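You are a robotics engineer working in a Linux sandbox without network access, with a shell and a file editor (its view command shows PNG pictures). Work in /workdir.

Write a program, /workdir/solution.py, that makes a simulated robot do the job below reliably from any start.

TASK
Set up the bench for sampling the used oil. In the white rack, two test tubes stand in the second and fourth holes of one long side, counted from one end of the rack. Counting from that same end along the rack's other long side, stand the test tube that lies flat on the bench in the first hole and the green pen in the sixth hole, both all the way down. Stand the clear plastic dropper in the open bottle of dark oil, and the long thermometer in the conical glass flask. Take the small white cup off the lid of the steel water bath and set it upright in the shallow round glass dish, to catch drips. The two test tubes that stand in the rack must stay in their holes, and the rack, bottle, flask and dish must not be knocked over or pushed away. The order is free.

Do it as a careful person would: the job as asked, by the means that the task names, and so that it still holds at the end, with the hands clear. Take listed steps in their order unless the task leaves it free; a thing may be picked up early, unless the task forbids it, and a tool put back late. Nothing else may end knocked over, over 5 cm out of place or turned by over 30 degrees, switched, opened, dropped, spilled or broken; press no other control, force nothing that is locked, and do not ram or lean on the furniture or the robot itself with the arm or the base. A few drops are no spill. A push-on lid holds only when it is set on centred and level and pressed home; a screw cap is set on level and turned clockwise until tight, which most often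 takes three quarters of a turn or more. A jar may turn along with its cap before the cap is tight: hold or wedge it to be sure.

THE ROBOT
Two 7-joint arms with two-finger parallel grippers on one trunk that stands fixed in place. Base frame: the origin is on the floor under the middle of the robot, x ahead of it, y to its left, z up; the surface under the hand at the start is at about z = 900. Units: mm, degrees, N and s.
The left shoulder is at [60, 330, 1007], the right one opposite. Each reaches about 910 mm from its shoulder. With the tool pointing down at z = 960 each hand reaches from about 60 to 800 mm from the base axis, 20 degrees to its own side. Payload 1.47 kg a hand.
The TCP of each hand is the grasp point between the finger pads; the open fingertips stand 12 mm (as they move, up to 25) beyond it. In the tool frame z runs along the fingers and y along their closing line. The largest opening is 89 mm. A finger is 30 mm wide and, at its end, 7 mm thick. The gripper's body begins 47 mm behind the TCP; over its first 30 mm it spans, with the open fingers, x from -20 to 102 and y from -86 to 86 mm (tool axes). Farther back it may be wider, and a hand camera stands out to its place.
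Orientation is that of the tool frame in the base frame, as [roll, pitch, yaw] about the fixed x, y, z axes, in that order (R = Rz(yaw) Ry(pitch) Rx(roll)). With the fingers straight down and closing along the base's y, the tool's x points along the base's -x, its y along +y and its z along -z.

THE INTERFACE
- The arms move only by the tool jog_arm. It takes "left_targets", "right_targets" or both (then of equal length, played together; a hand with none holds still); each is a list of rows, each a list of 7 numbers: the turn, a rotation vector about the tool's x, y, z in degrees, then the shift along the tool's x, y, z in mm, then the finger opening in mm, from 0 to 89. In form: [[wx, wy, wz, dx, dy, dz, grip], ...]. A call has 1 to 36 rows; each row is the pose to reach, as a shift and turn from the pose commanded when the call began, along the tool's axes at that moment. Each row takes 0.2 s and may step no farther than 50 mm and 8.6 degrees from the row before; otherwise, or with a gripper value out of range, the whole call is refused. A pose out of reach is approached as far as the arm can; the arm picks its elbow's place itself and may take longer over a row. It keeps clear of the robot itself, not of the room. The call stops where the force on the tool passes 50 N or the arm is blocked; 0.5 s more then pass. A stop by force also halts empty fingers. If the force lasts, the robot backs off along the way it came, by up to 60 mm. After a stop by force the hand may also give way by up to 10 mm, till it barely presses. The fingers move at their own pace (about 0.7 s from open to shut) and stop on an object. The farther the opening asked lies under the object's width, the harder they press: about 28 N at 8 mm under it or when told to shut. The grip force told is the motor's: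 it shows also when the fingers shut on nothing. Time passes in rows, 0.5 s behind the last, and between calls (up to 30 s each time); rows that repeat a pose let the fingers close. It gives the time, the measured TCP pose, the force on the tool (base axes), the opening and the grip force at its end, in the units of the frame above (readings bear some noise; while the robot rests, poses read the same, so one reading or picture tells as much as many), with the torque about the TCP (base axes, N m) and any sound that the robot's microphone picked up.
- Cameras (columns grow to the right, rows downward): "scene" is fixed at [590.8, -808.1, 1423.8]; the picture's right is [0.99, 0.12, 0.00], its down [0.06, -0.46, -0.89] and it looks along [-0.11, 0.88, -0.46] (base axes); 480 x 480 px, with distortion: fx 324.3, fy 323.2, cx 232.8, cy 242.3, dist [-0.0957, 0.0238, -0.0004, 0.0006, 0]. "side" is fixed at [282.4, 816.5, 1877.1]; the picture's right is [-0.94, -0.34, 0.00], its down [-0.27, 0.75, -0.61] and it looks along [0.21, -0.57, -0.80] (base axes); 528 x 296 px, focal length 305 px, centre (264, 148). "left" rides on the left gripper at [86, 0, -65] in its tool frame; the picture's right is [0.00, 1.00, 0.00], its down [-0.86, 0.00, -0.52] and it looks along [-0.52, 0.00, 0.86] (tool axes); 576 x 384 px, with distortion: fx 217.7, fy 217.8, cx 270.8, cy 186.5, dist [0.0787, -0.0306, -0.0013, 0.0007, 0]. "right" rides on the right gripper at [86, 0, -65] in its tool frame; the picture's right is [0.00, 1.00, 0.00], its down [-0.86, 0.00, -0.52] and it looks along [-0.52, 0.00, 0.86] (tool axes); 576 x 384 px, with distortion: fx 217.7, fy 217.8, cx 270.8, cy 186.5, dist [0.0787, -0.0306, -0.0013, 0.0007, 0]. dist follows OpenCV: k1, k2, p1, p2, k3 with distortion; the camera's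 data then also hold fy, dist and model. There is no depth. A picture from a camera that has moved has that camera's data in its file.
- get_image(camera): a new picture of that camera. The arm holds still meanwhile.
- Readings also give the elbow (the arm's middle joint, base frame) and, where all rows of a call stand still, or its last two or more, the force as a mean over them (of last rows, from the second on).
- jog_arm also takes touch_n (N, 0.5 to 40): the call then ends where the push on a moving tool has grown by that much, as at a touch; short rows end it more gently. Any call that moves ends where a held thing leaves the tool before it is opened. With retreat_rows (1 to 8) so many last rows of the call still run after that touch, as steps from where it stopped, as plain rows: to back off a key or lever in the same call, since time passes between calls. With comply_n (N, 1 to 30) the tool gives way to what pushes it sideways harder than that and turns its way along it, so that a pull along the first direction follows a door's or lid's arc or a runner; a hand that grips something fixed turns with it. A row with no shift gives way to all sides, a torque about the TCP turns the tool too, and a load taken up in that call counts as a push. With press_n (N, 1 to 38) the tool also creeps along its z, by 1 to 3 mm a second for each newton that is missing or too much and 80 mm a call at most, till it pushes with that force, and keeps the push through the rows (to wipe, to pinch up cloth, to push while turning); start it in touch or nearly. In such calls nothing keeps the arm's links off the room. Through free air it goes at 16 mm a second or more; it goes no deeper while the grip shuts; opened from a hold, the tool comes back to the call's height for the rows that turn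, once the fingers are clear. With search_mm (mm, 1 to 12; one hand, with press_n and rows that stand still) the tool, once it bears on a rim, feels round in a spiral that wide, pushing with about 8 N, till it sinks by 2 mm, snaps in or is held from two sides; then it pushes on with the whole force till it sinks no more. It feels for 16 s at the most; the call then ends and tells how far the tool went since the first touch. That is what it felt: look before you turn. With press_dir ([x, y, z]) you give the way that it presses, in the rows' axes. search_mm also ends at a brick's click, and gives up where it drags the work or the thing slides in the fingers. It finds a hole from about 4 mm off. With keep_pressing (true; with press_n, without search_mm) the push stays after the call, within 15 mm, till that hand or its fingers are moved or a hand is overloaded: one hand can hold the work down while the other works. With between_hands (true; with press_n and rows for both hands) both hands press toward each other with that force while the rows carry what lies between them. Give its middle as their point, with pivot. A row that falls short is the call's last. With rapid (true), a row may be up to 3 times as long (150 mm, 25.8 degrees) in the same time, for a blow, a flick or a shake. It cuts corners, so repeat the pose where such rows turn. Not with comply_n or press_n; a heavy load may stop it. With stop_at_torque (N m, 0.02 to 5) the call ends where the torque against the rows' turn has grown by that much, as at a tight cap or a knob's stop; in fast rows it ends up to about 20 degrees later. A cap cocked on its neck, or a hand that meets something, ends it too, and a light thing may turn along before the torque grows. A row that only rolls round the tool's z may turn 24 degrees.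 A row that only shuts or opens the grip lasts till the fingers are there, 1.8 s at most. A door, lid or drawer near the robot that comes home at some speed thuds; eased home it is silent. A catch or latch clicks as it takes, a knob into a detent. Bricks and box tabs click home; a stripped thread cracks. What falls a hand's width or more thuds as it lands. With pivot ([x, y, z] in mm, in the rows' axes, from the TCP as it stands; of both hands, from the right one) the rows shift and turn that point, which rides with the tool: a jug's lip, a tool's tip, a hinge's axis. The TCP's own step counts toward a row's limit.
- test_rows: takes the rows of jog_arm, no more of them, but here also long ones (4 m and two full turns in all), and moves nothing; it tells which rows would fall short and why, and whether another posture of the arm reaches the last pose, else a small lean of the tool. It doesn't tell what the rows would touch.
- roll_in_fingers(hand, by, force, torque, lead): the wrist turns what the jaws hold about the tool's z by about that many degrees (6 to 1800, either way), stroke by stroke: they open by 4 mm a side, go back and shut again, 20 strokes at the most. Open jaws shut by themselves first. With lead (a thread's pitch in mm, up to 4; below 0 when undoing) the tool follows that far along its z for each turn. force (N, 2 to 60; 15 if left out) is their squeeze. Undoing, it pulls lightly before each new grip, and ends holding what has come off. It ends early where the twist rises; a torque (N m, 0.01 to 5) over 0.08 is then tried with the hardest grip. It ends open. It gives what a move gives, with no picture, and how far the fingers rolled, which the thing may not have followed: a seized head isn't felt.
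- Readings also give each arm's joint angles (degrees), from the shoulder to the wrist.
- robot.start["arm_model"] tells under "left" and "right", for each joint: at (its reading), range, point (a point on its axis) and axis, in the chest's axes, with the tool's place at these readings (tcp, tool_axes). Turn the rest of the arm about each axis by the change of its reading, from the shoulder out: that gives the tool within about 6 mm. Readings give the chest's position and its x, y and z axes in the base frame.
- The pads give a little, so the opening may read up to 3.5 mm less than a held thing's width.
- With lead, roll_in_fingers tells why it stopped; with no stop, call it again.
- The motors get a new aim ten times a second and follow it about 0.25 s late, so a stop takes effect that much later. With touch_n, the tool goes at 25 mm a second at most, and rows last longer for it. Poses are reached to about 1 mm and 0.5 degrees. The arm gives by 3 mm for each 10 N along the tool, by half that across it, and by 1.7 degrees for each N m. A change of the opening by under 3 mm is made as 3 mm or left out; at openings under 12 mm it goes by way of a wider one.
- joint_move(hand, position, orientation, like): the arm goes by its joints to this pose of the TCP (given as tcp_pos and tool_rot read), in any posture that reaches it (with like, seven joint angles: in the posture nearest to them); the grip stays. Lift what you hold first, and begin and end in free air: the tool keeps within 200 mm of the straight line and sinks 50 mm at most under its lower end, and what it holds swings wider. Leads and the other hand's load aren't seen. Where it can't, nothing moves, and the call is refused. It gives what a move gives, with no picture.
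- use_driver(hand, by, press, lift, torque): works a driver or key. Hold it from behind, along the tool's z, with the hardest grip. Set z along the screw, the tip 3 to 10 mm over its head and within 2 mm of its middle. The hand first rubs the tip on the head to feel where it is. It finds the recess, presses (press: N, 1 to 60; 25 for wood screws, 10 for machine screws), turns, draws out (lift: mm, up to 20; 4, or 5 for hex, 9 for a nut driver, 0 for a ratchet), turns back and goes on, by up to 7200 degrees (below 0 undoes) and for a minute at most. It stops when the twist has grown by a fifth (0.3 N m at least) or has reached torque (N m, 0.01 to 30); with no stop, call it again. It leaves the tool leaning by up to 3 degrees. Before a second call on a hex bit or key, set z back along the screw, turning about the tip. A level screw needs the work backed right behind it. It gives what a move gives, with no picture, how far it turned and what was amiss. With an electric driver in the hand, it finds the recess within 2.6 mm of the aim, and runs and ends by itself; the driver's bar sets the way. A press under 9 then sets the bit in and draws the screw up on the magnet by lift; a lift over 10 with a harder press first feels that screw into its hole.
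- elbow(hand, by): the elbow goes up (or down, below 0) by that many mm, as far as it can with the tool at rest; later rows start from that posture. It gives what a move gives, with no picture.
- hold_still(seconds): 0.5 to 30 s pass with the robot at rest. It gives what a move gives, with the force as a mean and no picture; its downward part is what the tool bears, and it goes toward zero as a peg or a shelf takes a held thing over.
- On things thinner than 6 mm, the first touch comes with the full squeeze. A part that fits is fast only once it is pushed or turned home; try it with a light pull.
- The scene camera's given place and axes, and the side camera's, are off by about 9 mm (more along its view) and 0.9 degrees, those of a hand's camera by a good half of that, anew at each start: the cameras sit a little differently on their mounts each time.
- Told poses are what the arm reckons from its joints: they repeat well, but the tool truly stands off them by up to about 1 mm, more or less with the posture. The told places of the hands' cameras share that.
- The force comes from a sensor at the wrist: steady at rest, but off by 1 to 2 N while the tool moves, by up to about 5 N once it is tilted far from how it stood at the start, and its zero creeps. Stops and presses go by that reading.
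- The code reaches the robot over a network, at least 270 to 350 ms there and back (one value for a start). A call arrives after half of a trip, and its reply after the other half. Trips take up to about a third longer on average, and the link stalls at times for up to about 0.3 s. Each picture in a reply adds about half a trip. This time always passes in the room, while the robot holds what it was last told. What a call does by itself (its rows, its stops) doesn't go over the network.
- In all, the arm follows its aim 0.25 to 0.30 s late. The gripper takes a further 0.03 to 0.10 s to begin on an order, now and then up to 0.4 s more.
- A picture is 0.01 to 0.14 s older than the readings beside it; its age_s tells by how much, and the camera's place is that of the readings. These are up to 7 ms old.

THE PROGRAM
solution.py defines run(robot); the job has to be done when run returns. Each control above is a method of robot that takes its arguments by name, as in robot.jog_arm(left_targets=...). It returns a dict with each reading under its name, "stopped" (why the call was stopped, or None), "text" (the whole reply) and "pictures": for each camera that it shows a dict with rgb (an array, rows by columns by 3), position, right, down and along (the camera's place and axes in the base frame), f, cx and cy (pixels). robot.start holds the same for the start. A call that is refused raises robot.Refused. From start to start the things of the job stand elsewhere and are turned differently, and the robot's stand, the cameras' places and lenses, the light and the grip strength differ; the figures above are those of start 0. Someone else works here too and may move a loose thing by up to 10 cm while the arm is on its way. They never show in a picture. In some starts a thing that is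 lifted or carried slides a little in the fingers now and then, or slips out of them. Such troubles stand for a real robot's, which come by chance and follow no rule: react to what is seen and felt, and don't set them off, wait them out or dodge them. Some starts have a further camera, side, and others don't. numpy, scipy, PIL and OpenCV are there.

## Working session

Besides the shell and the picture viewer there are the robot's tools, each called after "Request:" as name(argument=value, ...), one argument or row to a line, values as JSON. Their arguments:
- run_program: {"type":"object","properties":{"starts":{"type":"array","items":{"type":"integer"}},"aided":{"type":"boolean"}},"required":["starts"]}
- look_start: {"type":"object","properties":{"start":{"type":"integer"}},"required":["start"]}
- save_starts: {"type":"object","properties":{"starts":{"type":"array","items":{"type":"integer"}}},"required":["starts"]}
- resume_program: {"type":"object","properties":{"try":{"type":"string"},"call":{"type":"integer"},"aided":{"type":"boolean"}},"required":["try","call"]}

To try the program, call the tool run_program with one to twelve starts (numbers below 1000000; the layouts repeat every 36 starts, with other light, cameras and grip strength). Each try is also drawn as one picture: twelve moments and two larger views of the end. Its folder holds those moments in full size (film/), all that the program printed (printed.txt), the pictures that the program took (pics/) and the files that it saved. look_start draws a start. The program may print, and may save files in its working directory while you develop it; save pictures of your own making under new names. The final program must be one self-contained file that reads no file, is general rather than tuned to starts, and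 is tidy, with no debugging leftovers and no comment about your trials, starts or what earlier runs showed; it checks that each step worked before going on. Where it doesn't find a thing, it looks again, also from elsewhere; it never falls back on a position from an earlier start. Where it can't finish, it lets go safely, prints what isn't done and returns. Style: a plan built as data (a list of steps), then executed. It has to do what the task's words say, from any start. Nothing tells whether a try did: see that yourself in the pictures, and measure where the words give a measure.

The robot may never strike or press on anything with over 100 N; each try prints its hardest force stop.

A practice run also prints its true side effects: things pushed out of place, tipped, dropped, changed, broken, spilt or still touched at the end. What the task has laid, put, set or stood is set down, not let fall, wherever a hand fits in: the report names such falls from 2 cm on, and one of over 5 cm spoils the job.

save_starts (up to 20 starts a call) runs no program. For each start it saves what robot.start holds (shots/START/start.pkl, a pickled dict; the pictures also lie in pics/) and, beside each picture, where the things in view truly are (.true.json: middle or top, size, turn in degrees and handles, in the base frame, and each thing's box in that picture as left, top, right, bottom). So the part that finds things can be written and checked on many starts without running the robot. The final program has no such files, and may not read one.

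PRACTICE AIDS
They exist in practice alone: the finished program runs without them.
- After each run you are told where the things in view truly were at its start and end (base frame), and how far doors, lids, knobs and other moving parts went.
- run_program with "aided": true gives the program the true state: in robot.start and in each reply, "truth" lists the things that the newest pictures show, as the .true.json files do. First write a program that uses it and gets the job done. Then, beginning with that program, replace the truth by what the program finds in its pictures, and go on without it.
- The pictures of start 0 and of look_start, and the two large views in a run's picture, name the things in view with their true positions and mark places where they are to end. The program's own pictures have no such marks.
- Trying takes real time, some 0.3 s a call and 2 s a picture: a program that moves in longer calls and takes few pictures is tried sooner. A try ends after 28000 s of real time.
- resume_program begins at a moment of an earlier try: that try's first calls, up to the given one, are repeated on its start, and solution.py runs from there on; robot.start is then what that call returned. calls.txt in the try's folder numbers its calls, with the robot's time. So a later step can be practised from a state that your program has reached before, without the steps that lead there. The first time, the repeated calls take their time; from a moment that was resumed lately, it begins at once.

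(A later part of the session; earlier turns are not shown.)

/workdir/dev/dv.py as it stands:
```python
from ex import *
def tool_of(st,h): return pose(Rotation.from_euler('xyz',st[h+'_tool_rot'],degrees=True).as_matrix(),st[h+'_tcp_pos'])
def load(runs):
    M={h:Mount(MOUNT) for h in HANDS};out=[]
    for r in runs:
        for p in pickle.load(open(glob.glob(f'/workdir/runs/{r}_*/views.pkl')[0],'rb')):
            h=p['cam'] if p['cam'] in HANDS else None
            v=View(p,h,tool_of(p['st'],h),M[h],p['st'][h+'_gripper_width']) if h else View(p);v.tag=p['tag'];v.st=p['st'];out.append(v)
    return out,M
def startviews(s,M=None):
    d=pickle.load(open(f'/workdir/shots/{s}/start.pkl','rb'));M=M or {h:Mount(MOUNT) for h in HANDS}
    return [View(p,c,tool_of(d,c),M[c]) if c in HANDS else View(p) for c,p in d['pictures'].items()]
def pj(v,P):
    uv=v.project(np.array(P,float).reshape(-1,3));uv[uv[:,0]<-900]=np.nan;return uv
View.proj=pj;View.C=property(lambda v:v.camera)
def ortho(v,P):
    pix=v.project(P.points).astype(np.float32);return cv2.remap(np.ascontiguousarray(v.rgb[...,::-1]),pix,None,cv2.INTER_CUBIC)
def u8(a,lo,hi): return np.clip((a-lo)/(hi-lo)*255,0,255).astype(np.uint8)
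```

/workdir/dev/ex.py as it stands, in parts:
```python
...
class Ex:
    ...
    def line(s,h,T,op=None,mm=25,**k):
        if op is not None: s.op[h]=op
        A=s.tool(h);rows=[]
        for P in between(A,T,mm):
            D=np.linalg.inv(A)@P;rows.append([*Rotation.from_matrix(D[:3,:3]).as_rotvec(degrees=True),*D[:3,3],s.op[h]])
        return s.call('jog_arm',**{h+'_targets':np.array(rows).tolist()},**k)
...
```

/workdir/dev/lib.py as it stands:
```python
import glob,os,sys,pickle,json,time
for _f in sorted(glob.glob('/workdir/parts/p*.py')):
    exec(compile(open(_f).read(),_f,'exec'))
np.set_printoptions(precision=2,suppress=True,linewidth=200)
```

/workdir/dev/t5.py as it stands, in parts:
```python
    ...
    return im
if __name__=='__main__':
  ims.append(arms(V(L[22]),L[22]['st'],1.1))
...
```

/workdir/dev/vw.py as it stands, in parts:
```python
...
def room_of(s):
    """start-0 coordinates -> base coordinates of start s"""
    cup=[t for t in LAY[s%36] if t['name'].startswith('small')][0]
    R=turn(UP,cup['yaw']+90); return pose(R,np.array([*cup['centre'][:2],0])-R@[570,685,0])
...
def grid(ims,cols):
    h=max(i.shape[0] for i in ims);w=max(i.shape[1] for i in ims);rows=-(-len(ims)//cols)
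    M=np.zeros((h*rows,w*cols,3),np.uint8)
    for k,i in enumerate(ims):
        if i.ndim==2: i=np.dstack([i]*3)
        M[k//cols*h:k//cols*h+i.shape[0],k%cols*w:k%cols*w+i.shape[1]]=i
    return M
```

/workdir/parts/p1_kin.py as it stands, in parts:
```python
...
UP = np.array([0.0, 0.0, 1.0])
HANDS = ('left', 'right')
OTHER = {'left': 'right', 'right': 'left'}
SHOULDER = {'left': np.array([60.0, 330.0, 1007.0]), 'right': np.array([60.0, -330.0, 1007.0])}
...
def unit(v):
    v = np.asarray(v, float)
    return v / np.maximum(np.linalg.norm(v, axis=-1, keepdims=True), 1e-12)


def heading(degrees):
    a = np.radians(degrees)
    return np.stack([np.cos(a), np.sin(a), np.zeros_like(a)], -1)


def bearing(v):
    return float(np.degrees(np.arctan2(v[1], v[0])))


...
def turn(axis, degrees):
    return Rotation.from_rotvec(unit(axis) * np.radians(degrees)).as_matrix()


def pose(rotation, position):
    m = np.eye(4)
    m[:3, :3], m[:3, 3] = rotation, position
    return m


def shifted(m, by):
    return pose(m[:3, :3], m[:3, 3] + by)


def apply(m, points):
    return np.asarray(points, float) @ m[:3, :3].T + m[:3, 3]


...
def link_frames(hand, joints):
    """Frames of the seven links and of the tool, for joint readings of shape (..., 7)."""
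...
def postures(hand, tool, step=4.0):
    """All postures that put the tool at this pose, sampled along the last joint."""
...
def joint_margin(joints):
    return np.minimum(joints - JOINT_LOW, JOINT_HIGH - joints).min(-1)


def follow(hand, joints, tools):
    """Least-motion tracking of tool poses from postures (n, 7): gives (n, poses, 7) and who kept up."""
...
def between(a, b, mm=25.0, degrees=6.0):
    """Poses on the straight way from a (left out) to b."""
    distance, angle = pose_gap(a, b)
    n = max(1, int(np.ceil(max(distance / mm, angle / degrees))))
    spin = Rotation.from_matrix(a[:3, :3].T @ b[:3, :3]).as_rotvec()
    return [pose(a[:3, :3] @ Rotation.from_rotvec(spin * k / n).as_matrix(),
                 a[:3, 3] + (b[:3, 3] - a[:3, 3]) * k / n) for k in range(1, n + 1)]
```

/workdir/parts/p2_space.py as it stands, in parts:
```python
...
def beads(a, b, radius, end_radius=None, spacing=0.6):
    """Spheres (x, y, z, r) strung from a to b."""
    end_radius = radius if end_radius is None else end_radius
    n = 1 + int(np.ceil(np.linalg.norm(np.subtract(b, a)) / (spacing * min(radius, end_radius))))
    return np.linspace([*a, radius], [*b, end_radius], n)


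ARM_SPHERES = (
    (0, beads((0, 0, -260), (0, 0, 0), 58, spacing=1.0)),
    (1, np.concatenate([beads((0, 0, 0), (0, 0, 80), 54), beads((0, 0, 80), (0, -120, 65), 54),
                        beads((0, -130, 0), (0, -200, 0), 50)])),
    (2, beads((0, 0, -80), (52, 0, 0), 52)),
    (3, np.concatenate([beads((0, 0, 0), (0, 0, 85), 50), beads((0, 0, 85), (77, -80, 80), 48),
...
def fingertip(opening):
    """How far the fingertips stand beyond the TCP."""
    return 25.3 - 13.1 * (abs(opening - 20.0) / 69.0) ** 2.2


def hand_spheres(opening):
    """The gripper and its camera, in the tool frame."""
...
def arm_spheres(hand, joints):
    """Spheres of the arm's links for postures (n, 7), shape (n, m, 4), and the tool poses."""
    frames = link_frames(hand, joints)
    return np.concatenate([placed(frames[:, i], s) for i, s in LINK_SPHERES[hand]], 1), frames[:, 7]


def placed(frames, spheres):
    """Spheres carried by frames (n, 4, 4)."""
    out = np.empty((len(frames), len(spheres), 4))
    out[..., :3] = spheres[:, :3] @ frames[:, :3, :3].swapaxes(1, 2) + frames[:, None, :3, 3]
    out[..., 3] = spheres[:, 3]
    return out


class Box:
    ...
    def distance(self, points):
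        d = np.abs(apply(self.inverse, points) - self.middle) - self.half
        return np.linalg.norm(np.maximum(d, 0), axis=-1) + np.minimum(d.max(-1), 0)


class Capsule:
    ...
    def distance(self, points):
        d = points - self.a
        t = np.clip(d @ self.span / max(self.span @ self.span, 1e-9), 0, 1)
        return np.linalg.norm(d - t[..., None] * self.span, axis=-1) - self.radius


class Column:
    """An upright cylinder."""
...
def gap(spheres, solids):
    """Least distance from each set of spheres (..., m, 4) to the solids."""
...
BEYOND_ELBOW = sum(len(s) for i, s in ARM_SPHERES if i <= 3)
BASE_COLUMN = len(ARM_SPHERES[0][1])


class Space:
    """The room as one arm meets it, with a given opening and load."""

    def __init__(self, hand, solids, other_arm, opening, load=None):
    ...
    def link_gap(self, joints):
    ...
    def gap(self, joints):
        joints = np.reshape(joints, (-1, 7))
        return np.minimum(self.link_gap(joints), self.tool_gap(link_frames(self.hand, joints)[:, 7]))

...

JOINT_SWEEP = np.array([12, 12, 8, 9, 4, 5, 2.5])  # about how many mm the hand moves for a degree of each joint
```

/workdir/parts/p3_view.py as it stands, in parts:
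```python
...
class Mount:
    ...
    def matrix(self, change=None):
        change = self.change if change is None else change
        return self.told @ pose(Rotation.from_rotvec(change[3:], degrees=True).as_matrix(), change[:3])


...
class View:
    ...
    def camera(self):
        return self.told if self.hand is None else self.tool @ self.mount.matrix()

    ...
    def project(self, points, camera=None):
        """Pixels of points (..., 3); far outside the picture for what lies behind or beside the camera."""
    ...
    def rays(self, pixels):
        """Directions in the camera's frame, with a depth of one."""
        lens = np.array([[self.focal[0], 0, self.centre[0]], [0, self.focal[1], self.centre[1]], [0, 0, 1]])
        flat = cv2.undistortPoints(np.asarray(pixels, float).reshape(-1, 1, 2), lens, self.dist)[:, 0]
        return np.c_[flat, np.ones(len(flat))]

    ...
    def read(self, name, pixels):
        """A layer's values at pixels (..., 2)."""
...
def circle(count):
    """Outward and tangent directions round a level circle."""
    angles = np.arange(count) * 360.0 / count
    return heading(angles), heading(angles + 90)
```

View /workdir/dev/a.png

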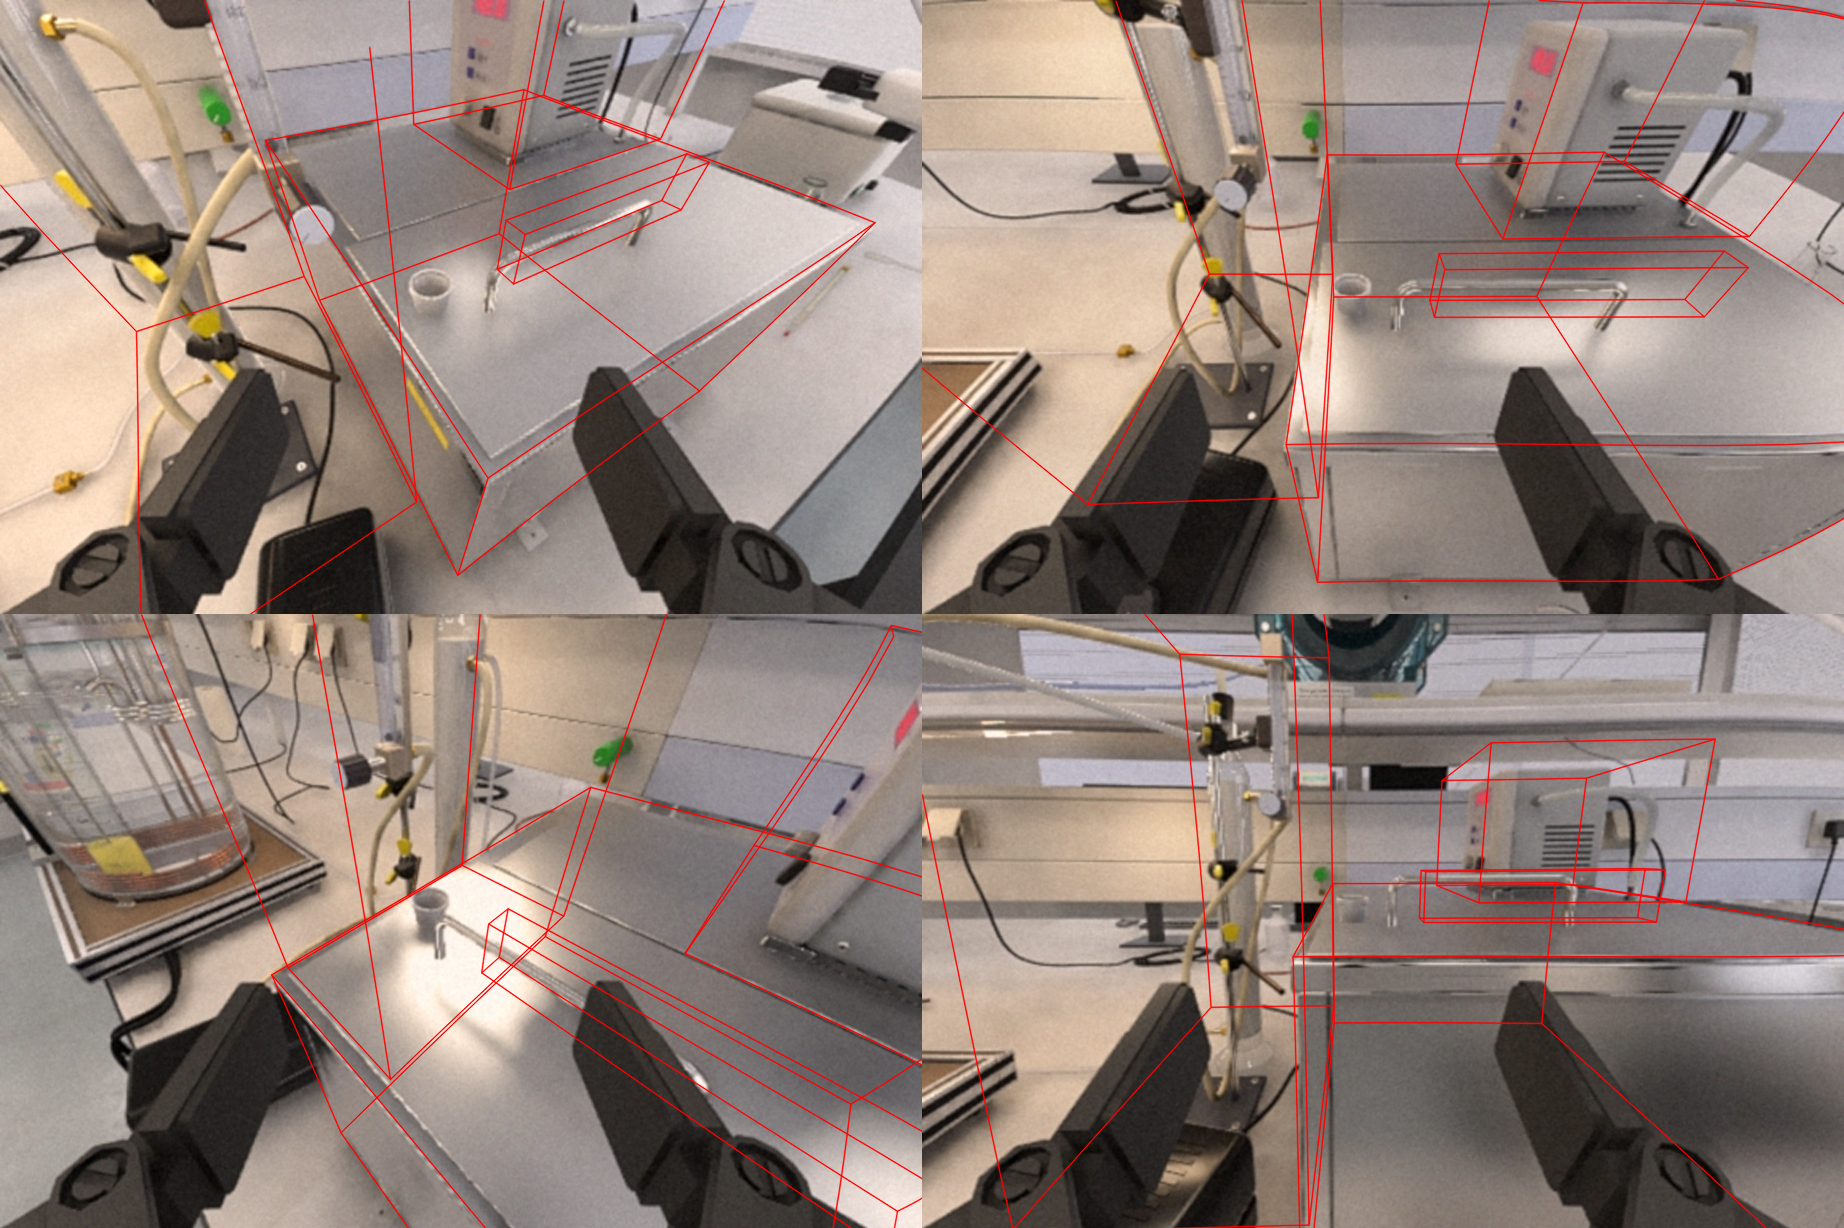

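```bash
cd /workdir/dev; cat > t13.py <<'EOF'
from dv import *
L,M=load(['004','005']);m=pickle.load(open('m0.pkl','rb'))
for h in M: M[h].change=m[h]
def T(name,**o):
    A=np.zeros((3,3));b=np.zeros(3);ob=[(L[int(k[1:])],(np.array(p)+.5)/1.6-.5) for k,p in o.items()]
    for v,uv in ob:
        r=unit(v.rays(uv)[0]@v.camera[:3,:3].T);Q=np.eye(3)-np.outer(r,r);A+=Q;b+=Q@v.eye
    p=np.linalg.solve(A,b);print(name,p.round(),[round(float(np.linalg.norm(v.project(p[None])[0]-uv)),1) for v,uv in ob])
T('lfoot',v24=(490,310),v31=(474,328),v32=(440,343),v33=(470,312))
T('rfoot',v24=(632,243),v31=(679,329),v33=(649,311))
T('ltop',v24=(503,265),v31=(486,290),v33=(478,265))
T('rtop',v24=(645,205),v31=(698,290))
T('knob',v24=(312,222),v31=(308,194),v32=(338,161),v33=(350,190))
T('block',v31=(321,160),v32=(390,146))
T('cup',v24=(430,281),v31=(431,285),v32=(430,288))
T('clamplow',v24=(205,347),v31=(294,290),v32=(405,256),v33=(308,344))
T('clamprod',v24=(338,378),v31=(355,346),v33=(361,378))
T('circ fl',v31=(595,213),v32=(765,326),v24=(507,160))
T('circ top',v31=(656,30),v33=(598,158))
T('hose',v31=(856,110),v33=(728,186),v24=(688,30))
T('hose0',v31=(703,92),v33=(617,186),v24=(572,28))
T('tray',v31=(115,352),v33=(90,440),v32=(325,258))
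T('tubetop',v33=(350,30),v32=(385,-150))
T('clamp2',v24=(130,243),v31=(262,190),v32=(395,165),v33=(300,256))
EOF
python t13.py; python - <<'EOF'
import sys;sys.path.insert(0,'/workdir/dev')
from vw import *
for s in (0,1,2,3,15,20,21,26):
    d=pickle.load(open(f'/workdir/shots/{s}/start.pkl','rb'));R=np.linalg.inv(room_of(s))
    print(s,R[:2,3].round(),round(bearing(R[:3,0])),*[(c,np.round(d['pictures'][c]['position']),apply(R,d['pictures'][c]['position']).round()) for c in('scene','side')])
EOF
```

```text
lfoot [ 545.  650. 1186.] [1.3, 0.3, 1.3, 0.6]
rfoot [ 544.  500. 1186.] [0.5, 0.9, 1.1]
ltop [ 543.  645. 1225.] [1.4, 1.1, 1.6]
rtop [ 549.  500. 1219.] [0.5, 0.6]
knob [ 550.  751. 1287.] [1.5, 1.2, 0.8, 2.0]
block [ 599.  755. 1288.] [1.4, 1.2]
cup [ 570.  683. 1206.] [1.2, 0.7, 1.3]
clamplow [ 682.  842. 1112.] [4.8, 0.7, 1.9, 2.2]
clamprod [ 603.  758. 1102.] [0.2, 0.9, 1.0]
circ fl [ 719.  496. 1190.] [1.7, 1.4, 0.9]
circ top [ 751.  472. 1347.] [10.8, 6.8]
hose [ 655.  361. 1302.] [2.2, 1.2, 1.8]
hose0 [ 705.  453. 1307.] [1.0, 0.8, 1.5]
tray [ 704. 1131.  971.] [2.7, 5.0, 3.7]
tubetop [ 608.  753. 1425.] [0.9, 1.7]
clamp2 [ 677.  841. 1229.] [2.0, 2.9, 1.9, 2.5]
0 [0. 0.] 0 ('scene', array([ 591., -808., 1424.]), array([ 591., -808., 1424.])) ('side', array([ 282.,  816., 1877.]), array([ 282.,  816., 1877.]))
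1 [ 0. 50.] 0 ('scene', array([ 853., -776., 1358.]), array([ 853., -726., 1358.])) ('side', array([ 407., -572., 1840.]), array([ 407., -522., 1840.]))
2 [-50.  50.] 0 ('scene', array([ 502., -849., 1367.]), array([ 452., -799., 1367.])) ('side', array([ 225.,  920., 2128.]), array([ 175.,  970., 2128.]))
3 [  0. 100.] 0 ('scene', array([ 292., -964., 1241.]), array([ 292., -864., 1241.])) ('side', array([ 184.,  764., 1804.]), array([ 184.,  864., 1804.]))
15 [-49. 150.] -45 ('scene', array([1274., -158., 1388.]), array([ 740., -862., 1388.])) ('side', array([ 765., -322., 1883.]), array([ 264., -618., 1883.]))
20 [ 100. -100.] 0 ('scene', array([ 644., -742., 1379.]), array([ 744., -842., 1379.])) ('side', array([  92., 1048., 1719.]), array([ 192.,  948., 1719.]))
21 [-49. 350.] 0 ('scene', array([  463., -1190.,  1559.]), array([ 414., -840., 1559.])) ('side', array([  -61., -1183.,  1952.]), array([-110., -833., 1952.]))
26 [-49. 100.] 45 ('scene', array([  133., -1144.,  1399.]), array([ 854., -616., 1399.])) ('side', array([ 628.,  422., 1728.]), array([  96.,  842., 1728.]))
```

```bash
cd /workdir/parts; cat > p0_head.py <<'EOF'
import warnings
from dataclasses import dataclass

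import cv2
import numpy as np
from scipy import ndimage
from scipy.optimize import least_squares
from scipy.spatial.transform import Rotation

EOF
python - <<'EOF'
import re
s=open('p1_kin.py').read()
s=s.replace('''def shifted(m, by):''','''def tool_axes(x, z):
    return np.stack([x, np.cross(z, x), z], 1)


def shifted(m, by):''')
s+='''

def along(corners, mm=25.0, degrees=6.0):
    """Poses on the straight ways from corner to corner, the first one included."""
    return [corners[0]] + [p for a, b in zip(corners, corners[1:]) for p in between(a, b, mm, degrees)]
'''
open('p1_kin.py','w').write(s)
s=open('p2_space.py').read()
s=s.replace('''

JOINT_SWEEP = np.array([12, 12, 8, 9, 4, 5, 2.5])  # about how many mm the hand moves for a degree of each joint
''','''
    def best_posture(self, now, ways, shunned=()):
        """Of ways (cost, corners, ...) the cheapest that the arm can track: (cost, first posture, way), or None."""
        best = None
        for way in sorted(ways, key=lambda w: w[0]):
            if best is not None and way[0] + 8 > best[0]:
                break
            corners = way[1]
            q = postures(self.hand, corners[0], 7.0)
            q = q[joint_margin(q) > 4]
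            for bad in shunned:
                q = q[np.abs(q - bad).max(1) > 20]
            if not len(q):
                continue
            cost = way[0] + posture_cost(q, now)
            keep = np.argsort(cost)[:40]
            q, cost = q[keep], cost[keep]
            room, margin = self.link_gap(q), joint_margin(q)
            keep = np.argsort(cost + tightness(room, margin))[:14]
            keep = keep[room[keep] > LINK_ROOM]
            if not len(keep) or (best is not None and (cost + tightness(room, margin))[keep].min() > best[0]):
                continue
            q, cost, room, margin = q[keep], cost[keep], room[keep], margin[keep]
            if len(corners) > 1:
                track, ok = follow(self.hand, q, along(corners, 40.0, 10.0)[1:])
                room = np.minimum(room, self.link_gap(track).reshape(len(q), -1).min(1))
                margin = np.where(ok, np.minimum(margin, joint_margin(track).min(1)), -1.0)
            cost = np.where((room > LINK_ROOM) & (margin > 3), cost + tightness(room, margin), np.inf)
            if np.isfinite(cost.min()) and (best is None or cost.min() < best[0]):
                best = float(cost.min()), q[cost.argmin()], way
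        return best


def posture_cost(joints, now):
    """Grows with the way from the present posture and with how contorted the arm is."""
    contortion = np.maximum(np.abs(joints - EASY_POSTURE) - EASY_RANGE, 0).sum(-1)
    return (np.abs(joints - now) * JOINT_SWEEP).sum(-1) / 200 + contortion / 12


def tightness(room, margin):
    return 0.4 * np.maximum(65 - room, 0) + 0.6 * np.maximum(22 - margin, 0)
''')
s=s.replace('''BASE_COLUMN = len(ARM_SPHERES[0][1])
''','''BASE_COLUMN = len(ARM_SPHERES[0][1])
JOINT_SWEEP = np.array([12, 12, 8, 9, 4, 5, 2.5])  # about how many mm the hand moves for a degree of each joint
EASY_POSTURE = np.array([25, 5, 0, 85, 0, 50, 0])
EASY_RANGE = np.array([75, 55, 70, 70, 100, 100, 150])
LINK_ROOM = 18.0
''')
open('p2_space.py','w').write(s)
EOF
cat > p5_things.py <<'EOF'
# ---------------------------------------------------------------- the furniture and the things

# The fixed furniture, in the frame of the bench (x away from its front edge, y to the left), which is found at each start.
BENCH_EDGE = 310.0
BATH = ((455, 297, 900), (920, 720, 1187))
CENTRIFUGE = ((590, -690, 900), (900, -400, 1076))
FURNITURE_BOXES = {
    'bench': [((BENCH_EDGE - 5, -760, 780), (1300, 1600, 900))],
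    'bath': [BATH],
    'others': [((575, -690, 900), (900, -385, 1080)), ((690, 330, 1187), (890, 510, 1370)),
               ((900, -800, 1430), (1300, 1600, 1520)), ((1100, -800, 900), (1300, 1600, 1450)),
               ((310, 770, 900), (570, 945, 1005)), ((630, 775, 900), (900, 960, 1700)),
               ((310, 1080, 900), (1200, 1600, 1700))],
}
FURNITURE_RODS = (
    ((545, 650, 1187), (545, 646, 1222), 6), ((545, 646, 1222), (545, 502, 1222), 7),
    ((545, 502, 1222), (545, 498, 1187), 6),
    ((556, 752, 1288), (600, 754, 1288), 16), ((604, 754, 1280), (608, 754, 1560), 17),
    ((604, 760, 1275), (625, 830, 1160), 22), ((603, 758, 1102), (680, 840, 1110), 12),
    ((608, 754, 1410), (600, 1200, 1480), 25),
    ((705, 453, 1307), (655, 361, 1302), 14), ((655, 361, 1302), (700, 340, 1187), 16),
    ((740, 330, 1310), (860, 190, 1050), 25), ((860, 190, 1050), (960, 100, 1050), 25),
    ((960, 100, 1050), (1060, 20, 1250), 25),
)
LID_Z = 1187.0


def furniture(bench):
    """The furniture's solids by name, for the bench's frame."""
    solids = {name: [Box(bench, *box) for box in boxes] for name, boxes in FURNITURE_BOXES.items()}
    solids['others'] += [Capsule(*apply(bench, [a, b]), radius) for a, b, radius in FURNITURE_RODS]
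    return solids


@dataclass(frozen=True)
class RodKind:
    length: float
    radius: float       # where it is gripped
    grips: tuple        # places to grip, measured from the end that goes down; the best first
    pitches: tuple      # how far the hand may lean along the rod as it grips
    back: float         # how far the hand draws back after letting go


RODS = {
    'test tube': RodKind(150.0, 8.0, (124, 132, 112), (0, 15, -10), 45.0),
    'pen': RodKind(142.0, 5.0, (118, 126, 106), (0, 10, -8), 45.0),
    'dropper': RodKind(155.0, 6.5, (141,), (0, 10, -8), 55.0),
    'thermometer': RodKind(300.0, 3.5, (185, 172, 205, 230, 260), (0,), 100.0),
}


@dataclass(frozen=True)
class VesselKind:
    rim_z: float
    rim_radius: float
    floor_z: float
    outline: tuple      # (radius, top) of the columns that hold it


VESSELS = {
    'bottle': VesselKind(1033.0, 15.0, 907.0, ((32, 1010), (19, 1033))),
    'flask': VesselKind(1045.0, 17.0, 905.0, ((43, 940), (34, 975), (24, 1005), (19, 1045))),
    'dish': VesselKind(914.0, 43.5, 902.0, ((44, 914),)),
}
CUP_HEIGHT, CUP_RADIUS = 21.0, 15.0
TUBE_TOP = 1054.0
RACK_FLOOR = 904.0
STANDING_HOLES = (7, 9)  # in a rack frame whose x runs from the first hole to the sixth
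GOAL_HOLES = {'test tube': 0, 'pen': 5}


@dataclass
class Rod:
    """A rod's place: the end that goes down, and the direction from there to the other end."""
    foot: np.ndarray
    axis: np.ndarray

    def at(self, distance):
        return self.foot + np.multiply.outer(distance, self.axis)

    def moved(self, frame):
        return Rod(apply(frame, self.foot), frame[:3, :3] @ self.axis)


def rod_spheres(name, rod):
    return beads(rod.foot, rod.at(RODS[name].length), RODS[name].radius + 3, spacing=1.5)


@dataclass
class Rack:
    """The rack's frame at the level of its holes, and which of them hold the standing tubes."""
    frame: np.ndarray
    side: int

    def hole(self, number, with_tubes):
        return apply(self.frame, [30.0 * (number - 3.5), 16.0 * self.side * (1 if with_tubes else -1), 0])


class Bench:
    """What is known of the bench and of where the things on it are."""

    def __init__(self, frame):
        self.frame, self.furniture = frame, furniture(frame)
        self.places = {}
        self.stood = {}

    def mouth(self, name, into):
        """The middle of the opening that a thing goes into, and the level of the floor under it."""
        if into == 'rack':
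            return self.places['rack'].hole(GOAL_HOLE[name], False), RACK_FLOOR
        return np.r_[self.places[into][:2], VESSELS[into].rim_z], VESSELS[into].floor_z

    def solids(self, without=()):
        named = dict(self.furniture)
        for name, place in self.places.items():
            if name in RODS:
                named[name] = [Capsule(place.foot, place.at(RODS[name].length), RODS[name].radius + 1)]
            elif name in VESSELS:
                named[name] = [Column(place, radius, top) for radius, top in VESSELS[name].outline]
            elif name == 'cup':
                named[name] = [Capsule(place - 10 * UP, place - 9 * UP, CUP_RADIUS + 2)]
            else:
                half = np.array([*RACK_SIZE, 0]) / 2
                named[name] = [Box(place.frame, -half - 74 * UP, half + 2 * UP)]
                named['standing tubes'] = [Column(place.hole(k, True), 11.0, TUBE_TOP) for k in (2, 4)]
        for name, into in self.stood.items():
            if name in RODS:
                mouth, floor = self.mouth(name, into)
                top = floor + RODS[name].length
                named[name] = [Column(mouth, {'rack': 13.0, 'bottle': 22.0, 'flask': 80.0}[into], top + 2)]
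        return [solid for name, solids in named.items() if name not in without for solid in solids]
EOF
sed -i "s/^STANDING_HOLES.*$//; s/^GOAL_HOLES = .*/GOAL_HOLE = {'test tube': 1, 'pen': 6}/" p5_things.py
cat > p6_ways.py <<'EOF'
# ---------------------------------------------------------------- ways for the hand: (cost, corners, details)

TIP = fingertip(20.0)
FINGER_HALF_WIDTH = 15.0
HOVER = 140.0
CARRY_Z = 1082.0  # the lowest part of a carried thing stays above this, over all that stands on the bench


def clear_ways(ways, solids, opening, least, ample=25.0, load=None):
    """The ways on which the hand keeps clear of the solids, with a tight pass added to their cost."""
    spheres = hand_spheres(opening) if load is None else np.concatenate([hand_spheres(opening), load])
    kept = []
    for cost, corners, *rest in ways:
        if gap(placed(np.array(corners), spheres), solids).min() > least:
            room = gap(placed(np.array(along(corners, 12.0)), spheres), solids).min()
            if room > least:
                kept.append((cost + 0.8 * max(ample - room, 0.0), corners, *rest))
    return kept


def rod_grasp(rod, grip, pitch, flipped=False):
    """The tool's pose with the fingertips astride a lying rod, the camera toward its upper end."""
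    flat = unit(rod.axis * [1, 1, 0]) * (-1 if flipped else 1)
    c, s = np.cos(np.radians(pitch)), np.sin(np.radians(pitch))
    z = -c * UP - s * flat
    tips = np.r_[rod.at(grip)[:2], BENCH_Z + 1.0 + FINGER_HALF_WIDTH * abs(s)]
    return pose(tool_axes(c * flat - s * UP, z), tips - TIP * z)


def grasp_opening(name):
    return 2 * RODS[name].radius + 20.0


def rod_grasp_ways(bench, name, choices):
    """Ways down to a lying rod; choices are (cost, grip, pitch, flipped)."""
    ways = []
    for cost, *choice in choices:
        grasp = rod_grasp(bench.places[name], *choice)
        ways.append((cost, [shifted(grasp, (HOVER + 25) * UP), grasp], choice))
    return clear_ways(ways, bench.solids((name, 'bench')), grasp_opening(name), 3.0, 15.0)


def upright(held, azimuth, lean=0.0):
    """The tool's rotation that stands a held rod up, the fingers toward the azimuth, and the rod's direction."""
    ahead = heading(azimuth)
    axis = UP * np.cos(np.radians(lean)) - ahead * np.sin(np.radians(lean))
    across = unit(np.cross(ahead, UP))
    wanted = np.stack([axis, across, np.cross(axis, across)], 1)
    side = unit([0, 1, 0] - held.axis * held.axis[1])
    return wanted @ np.stack([held.axis, side, np.cross(held.axis, side)]), axis


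def insertion(bench, name, into, held, azimuth, lean):
    """The tool's poses above the mouth, with the rod on the floor, and drawn back from it."""
    mouth, floor = bench.mouth(name, into)
    rotation, axis = upright(held, azimuth, lean)
    above, down = (pose(rotation, mouth + axis * (z - mouth[2]) / axis[2] - rotation @ held.foot)
                   for z in (CARRY_Z, floor))
    return above, down, shifted(down, -RODS[name].back * heading(azimuth))


def release_opening(name):
    return 2 * RODS[name].radius + (30.0 if name == 'thermometer' else 13.0)


def insertion_ways(bench, hand, name, into, held):
    mouth = bench.mouth(name, into)[0]
    straight = bearing(mouth - SHOULDER[hand])
    ways = []
    for lean in (0.0, 10.0) if into == 'flask' else (0.0,):
        for off in range(-105, 106, 15):
            above, down, back = insertion(bench, name, into, held, straight + off, lean)
            ways.append((abs(off) / 25 + lean, [above, down, back, shifted(back, 70 * UP)], (straight + off, lean)))
    ways = clear_ways(ways, bench.solids((name, into)), release_opening(name), 4.0)
    rim = [s for s in bench.solids((name,)) if s.distance(mouth - UP) < 0]
    ways = [w for w in ways if gap(placed(shifted(w[1][1], 6 * UP)[None], hand_spheres(release_opening(name))), rim) > 0]
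    load, solids = rod_spheres(name, held), bench.solids((name,))
    return [w for w in ways if gap(placed(w[1][0][None], load), solids) > 10]


CUP_IN_HAND = np.array([0.0, 0.0, TIP - 10.0])  # the middle of the cup's rim, in the tool frame
CUP_OPENING = 44.0


def cup_grasp(rim, azimuth, tilt):
    """The tool's pose with the pads at the cup's rim, the fingers leaning by tilt toward the azimuth."""
    c, s = np.cos(np.radians(tilt)), np.sin(np.radians(tilt))
    rotation = tool_axes(c * heading(azimuth) + s * UP, s * heading(azimuth) - c * UP)
    return pose(rotation, rim - rotation @ CUP_IN_HAND)


def cup_ways(bench, rim, tilt, floor):
    """Ways down to the cup's place and back, for one tilt of the fingers; floor names what it stands on."""
    ways = []
    for azimuth in range(0, 360, 15):
        grasp = cup_grasp(rim, azimuth, tilt)
        lifted = shifted(grasp, 45 * UP)
        away = shifted(lifted, max(CARRY_Z - rim[2] - 20, 20) * UP - 30 * grasp[:3, 2])
        ways.append((abs(tilt) / 8, [away, lifted, grasp], (azimuth, tilt)))
    ground = bench.solids([n for n in (*bench.places, *bench.furniture, 'standing tubes') if n not in floor])
    ground = [s for s in ground if not isinstance(s, Column)]
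    ways = [w for w in ways if gap(placed(w[1][2][None], hand_spheres(CUP_OPENING)), ground) > 0]
    return clear_ways(ways, bench.solids(('cup', *floor)), CUP_OPENING, 3.0, 15.0)


def view_pose(mount, target, distance, azimuth, lean, above=0.0):
    """The tool's pose for a look at the target toward the azimuth, leaning that far from straight down.

    The target shows so many degrees above the picture's middle, clear of the fingers."""
    def sight(degrees):
        return heading(azimuth) * np.sin(np.radians(degrees)) - UP * np.cos(np.radians(degrees))

    ahead, right = sight(lean - above), heading(azimuth - 90.0)
    camera = pose(np.stack([right, np.cross(ahead, right), ahead], 1), target - distance * sight(lean))
    return camera @ np.linalg.inv(mount.matrix())
EOF
cd ../dev; cat > truthy.py <<'EOF'
from dv import *
NAMES={'pen':'pen','dropper':'dropper','lab thermometer':'thermometer','used engine oil bottle':'bottle','conical flask':'flask','petri dish':'dish','small white cup':'cup','test tube rack':'rack'}
def tdir(t):
    return heading(t['yaw'])*np.cos(np.radians(t['tilt']))+UP*np.sin(np.radians(t['tilt']))
def true_rod(name,t):
    d=tdir(t)*(1 if name in('test tube','thermometer') else -1)
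    return Rod(np.array(t['centre'])-d*RODS[name].length/2,d)
def true_places(things,old=None):
    P=dict(old or {});rk=[np.array(t['top']) for t in things if t['name']=='rk'];st=[]
    for t in things:
        n=NAMES.get(t['name'])
        if t['name']=='test tube':
            if abs(t['tilt'])<45 : n='test tube'
            else: st.append(np.array(t['centre']))
        if n in RODS: P[n]=true_rod(n,t)
        elif n in VESSELS: P[n]=np.r_[t['centre'][:2],VESSELS[n].rim_z]
        elif n=='cup': P[n]=np.r_[t['centre'][:2],t['foot_top_z'][1]]
    if len(rk)==2 and len(st)>=2 and 'rack' not in P:
        mid=(rk[0]+rk[1])/2;u=unit(rk[1]-rk[0]);m=np.mean(st[:2],0)
        if (m-mid)@u>0: u=-u
        n=np.cross(UP,u);side=int(np.sign((m-mid)@n))
        P['rack']=Rack(pose(turn(UP,bearing(u)),np.r_[(mid+16*side*n)[:2],HOLE_LEVEL]),side)
    return P
def true_bench(s):
    b=Bench(room_of(s));b.places=true_places(LAY[s%36]);return b
EOF
cat > t14.py <<'EOF'
from truthy import *
def arm(h,q):
    l,t=arm_spheres(h,np.array(q,float)[None]);return np.concatenate([l[0],placed(t,hand_spheres(89))[0]])
PARK=[-80,-30,0,95,0,110,0]
print(link_frames('right',PARK)[7],link_frames('left',PARK)[7])
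for s in eval(sys.argv[1]):
    if s==11: continue
    b=true_bench(s);out=[];t0=time.time()
    miss=[n for n in [*RODS,*VESSELS,'cup','rack'] if n not in b.places]
    if miss: print(s,'missing',miss);continue
    for name,into in(('test tube','rack'),('pen','rack'),('dropper','bottle'),('thermometer','flask')):
        k=RODS[name];o=name[:4]
        W=rod_grasp_ways(b,name,[(3*i+abs(p)/3,g,p,False) for i,g in enumerate(k.grips) for p in k.pitches])
        for h in HANDS:
            sp=Space(h,b.solids((name,)),arm(OTHER[h],PARK),30)
            g=sp.best_posture(EASY_POSTURE,W)
            G=g[2][1][1] if g else rod_grasp(b.places[name],k.grips[0],0)
            i=sp.best_posture(EASY_POSTURE,insertion_ways(b,h,name,into,b.places[name].moved(np.linalg.inv(G))))
            o+=' %s/%s'%('%2d'%g[0] if g else '--','%2d'%i[0] if i else '--')
        out.append(o+('' if W else '!'));del b.places[name];b.stood[name]=into
    del b.stood['thermometer']
    o='cup'
    for h in HANDS:
        sp=Space(h,b.solids(('cup',)),arm(OTHER[h],PARK),44);best=None
        for tilt in(0,15,30,45,60,75,-15,-30):
            g=sp.best_posture(EASY_POSTURE,cup_ways(b,b.places['cup'],tilt,('bath',)))
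            i=g and sp.best_posture(EASY_POSTURE,cup_ways(b,np.r_[b.places['dish'][:2],923],tilt,('bench','dish')))
            if g and (best is None or g[0]+(i[0] if i else 999)<best[0]): best=g[0]+(i[0] if i else 999),tilt,g[0],i[0] if i else -1
        o+=' t%d %d/%d'%best[1:] if best else ' --'
    print(s,' | '.join(out+[o]),round(time.time()-t0),flush=True)
EOF
export OMP_NUM_THREADS=1; (python t14.py "range(0,18)" > o1.txt 2>&1 &  python t14.py "range(18,36)" > o2.txt 2>&1; wait); cat o1.txt; tail -n +8 o2.txt
```

```text
[[   0.17   -0.98    0.02  107.55]
 [  -0.98   -0.17   -0.09 -599.68]
 [   0.09   -0.     -1.   1262.74]
 [   0.      0.      0.      1.  ]] [[   0.17    0.98    0.02  107.55]
 [   0.98   -0.17    0.09  599.68]
 [   0.09   -0.     -1.   1262.74]
 [   0.      0.      0.      1.  ]]
0 test --/19 --/14! | pen 14/ 8 12/13 | drop --/ 9  7/10 | ther  5/--  7/-- | cup t45 13/14 -- 3
1 test 17/11 --/10 | pen  4/--  5/-- | drop --/10 12/12 | ther  4/ 4  4/11 | cup t-30 13/13 -- 3
2 test --/34 --/30 | pen --/13 --/16! | drop 10/ 6  4/11 | ther  8/ 4  4/11 | cup t45 10/12 -- 3
3 test 16/27  4/23 | pen --/10  7/22 | drop  4/--  7/10 | ther --/-- 10/16 | cup t-30 12/11 -- 3
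4 test  7/30  6/25 | pen 17/ 8  3/15 | drop --/11 10/10 | ther  8/--  5/21 | cup t-30 12/14 -- 5
5 test 15/30  8/30 | pen --/--  8/20 | drop --/11 --/11! | ther  5/--  4/12 | cup t-30 12/10 -- 4
6 test  5/25 11/28 | pen --/ 9  5/ 8 | drop  7/ 9  4/11 | ther  4/29  6/11 | cup t45 11/12 -- 3
7 test --/12 --/10 | pen --/-- --/--! | drop --/18  3/10 | ther --/--  5/ 8 | cup t45 12/11 -- 2
8 test --/15 --/14! | pen --/ 8  3/ 8 | drop --/11 13/15 | ther  8/--  6/ 8 | cup t45 10/14 -- 3
9 test  4/15 10/12 | pen --/ 9 13/15 | drop --/11  9/10 | ther  4/33  3/26 | cup t-30 13/11 -- 4
10 test 16/10 18/ 3 | pen --/--  4/-- | drop --/10  6/ 9 | ther  6/--  2/24 | cup t45 10/19 -- 3
12 test  3/15  5/13 | pen --/11  4/ 7 | drop --/12 11/11 | ther  6/--  4/-- | cup t45 10/13 -- 3
13 test  4/ 8  4/15 | pen --/-- --/18! | drop --/-- 12/-- | ther  3/23  4/ 8 | cup t45 11/13 -- 2
14 test 11/ 8 10/17 | pen --/ 9 18/ 9 | drop --/-- 10/15 | ther --/--  5/30 | cup t45 10/15 -- 3
15 test  4/33 --/-- | pen  3/-- --/-- | drop  8/10 --/13 | ther 22/ 5 --/11 | cup t45 16/22 -- 4
16 test 11/30 --/-- | pen  4/11 --/-- | drop  5/ 8 --/-- | ther 15/ 4 11/-- | cup t-30 15/12 -- 4
17 test  5/18  5/14 | pen --/ 9  8/ 9 | drop --/11 --/11! | ther 12/--  5/-- | cup t45 10/12 -- 3
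18 test  3/22  5/21 | pen --/ 8 --/11! | drop --/20  5/11 | ther  3/--  4/24 | cup t45 10/13 -- 4
19 test --/14 --/14 | pen  6/11 15/10 | drop --/17 13/ 9 | ther  5/--  5/42 | cup t45 10/13 -- 3
20 test 14/16  7/ 8 | pen  3/10  4/ 8 | drop --/ 9 17/14 | ther  5/ 8  6/17 | cup t45 10/15 -- 3
21 test 27/ 9  5/13 | pen --/-- --/10 | drop --/-- --/11! | ther --/--  6/-- | cup t-30 10/10 -- 3
22 test --/19 --/15! | pen --/ 8 --/ 9 | drop --/ 9  4/ 9 | ther  4/--  3/-- | cup t45 11/14 -- 2
23 test  9/33 --/14 | pen  4/ 8  4/ 9 | drop --/10 --/ 9! | ther  5/--  6/44 | cup t45 11/13 -- 3
24 test  3/14  5/12 | pen --/ 9  7/16 | drop  7/16  5/ 9 | ther  5/--  6/20 | cup t-30 13/9 -- 3
25 test --/-- --/-- | pen --/10 16/23 | drop 20/ 4  5/12 | ther 12/--  3/22 | cup t-30 12/21 -- 3
26 test --/-- 10/38 | pen --/--  9/18 | drop --/-- 26/18 | ther --/-- 35/-- | cup -- -- 2
27 test --/20 --/15! | pen --/--  5/ 8 | drop  8/19  2/ 9 | ther  7/--  8/ 8 | cup t-30 12/10 -- 3
28 test  5/16 11/21 | pen  5/--  2/-- | drop --/19 --/19! | ther  4/--  7/28 | cup t-30 13/9 -- 3
29 test  2/14 14/24 | pen --/ 9  7/ 8 | drop --/ 8 --/11 | ther  7/--  5/-- | cup t45 11/13 -- 3
30 test --/ 8 --/ 8 | pen --/-- --/32 | drop --/-- 13/ 9 | ther  5/--  3/24 | cup t45 13/12 -- 2
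31 test 14/11  3/ 7 | pen --/10  9/31 | drop --/10  4/ 9 | ther  6/--  5/-- | cup t45 10/12 -- 2
32 test --/-- --/12! | pen --/-- 12/32 | drop --/-- --/14! | ther --/-- 24/29 | cup -- -- 2
33 test  7/41  4/24 | pen --/ 9  4/13 | drop --/14  4/14 | ther  5/--  8/-- | cup t45 13/11 -- 2
34 test  9/20 13/18 | pen  9/16  3/ 8 | drop 19/11 27/11 | ther 14/27  4/22 | cup t45 11/13 -- 4
35 test  7/19  4/18 | pen --/ 8  5/14 | drop  5/--  3/24 | ther --/-- 15/26 | cup t-30 13/9 -- 3
```

```bash
cd /workdir/dev; cat > t15.py <<'EOF'
from truthy import *
def draw(s,b=None):
    b=b or true_bench(s);k=.42;im=np.full((int(1100*k),int(1300*k),3),255,np.uint8);R=np.linalg.inv(b.frame)
    def px(p,room=False):
        p=p if room else apply(R,p);return int((750-p[1])*k),int((1050-p[0])*k)
    for lo,hi in(BATH,CENTRIFUGE,((310,-760,0),(1100,800,0))): cv2.rectangle(im,px(lo,1),px(hi,1),(150,150,150))
    for h in HANDS: cv2.circle(im,px(SHOULDER[h]),6,(0,0,0),-1)
    for n,p in b.places.items():
        if n in RODS:
            c={'pen':(0,160,0),'dropper':(0,180,220),'thermometer':(0,0,255),'test tube':(255,0,0)}[n];cv2.line(im,px(p.foot),px(p.at(RODS[n].length)),c,2);cv2.circle(im,px(p.at(RODS[n].length)),4,c,-1)
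        elif n in VESSELS: cv2.circle(im,px(p),int(VESSELS[n].outline[0][0]*k),(0,0,0),-1 if n=='bottle' else 1);cv2.putText(im,n[0],px(p),0,.4,(0,0,255))
        elif n=='rack':
            cv2.polylines(im,[np.array([px(apply(p.frame,[96*a,34*c,0])) for a,c in((1,1),(1,-1),(-1,-1),(-1,1))])],1,(0,0,0))
            for j in(2,4): cv2.circle(im,px(p.hole(j,True)),3,(0,0,0),-1)
            cv2.circle(im,px(p.hole(1,False)),3,(255,0,0),-1);cv2.circle(im,px(p.hole(6,False)),3,(0,160,0),-1)
    cv2.putText(im,str(s),(5,20),0,.7,(0,0,0),2);return im
if __name__=='__main__': cv2.imwrite('a.png',grid([draw(s) for s in eval(sys.argv[1])],4))
EOF
python t15.py "[0,1,2,7,10,12,13,15,17,21,22,25,26,28,29,32]"
```

```text
(no output)
```

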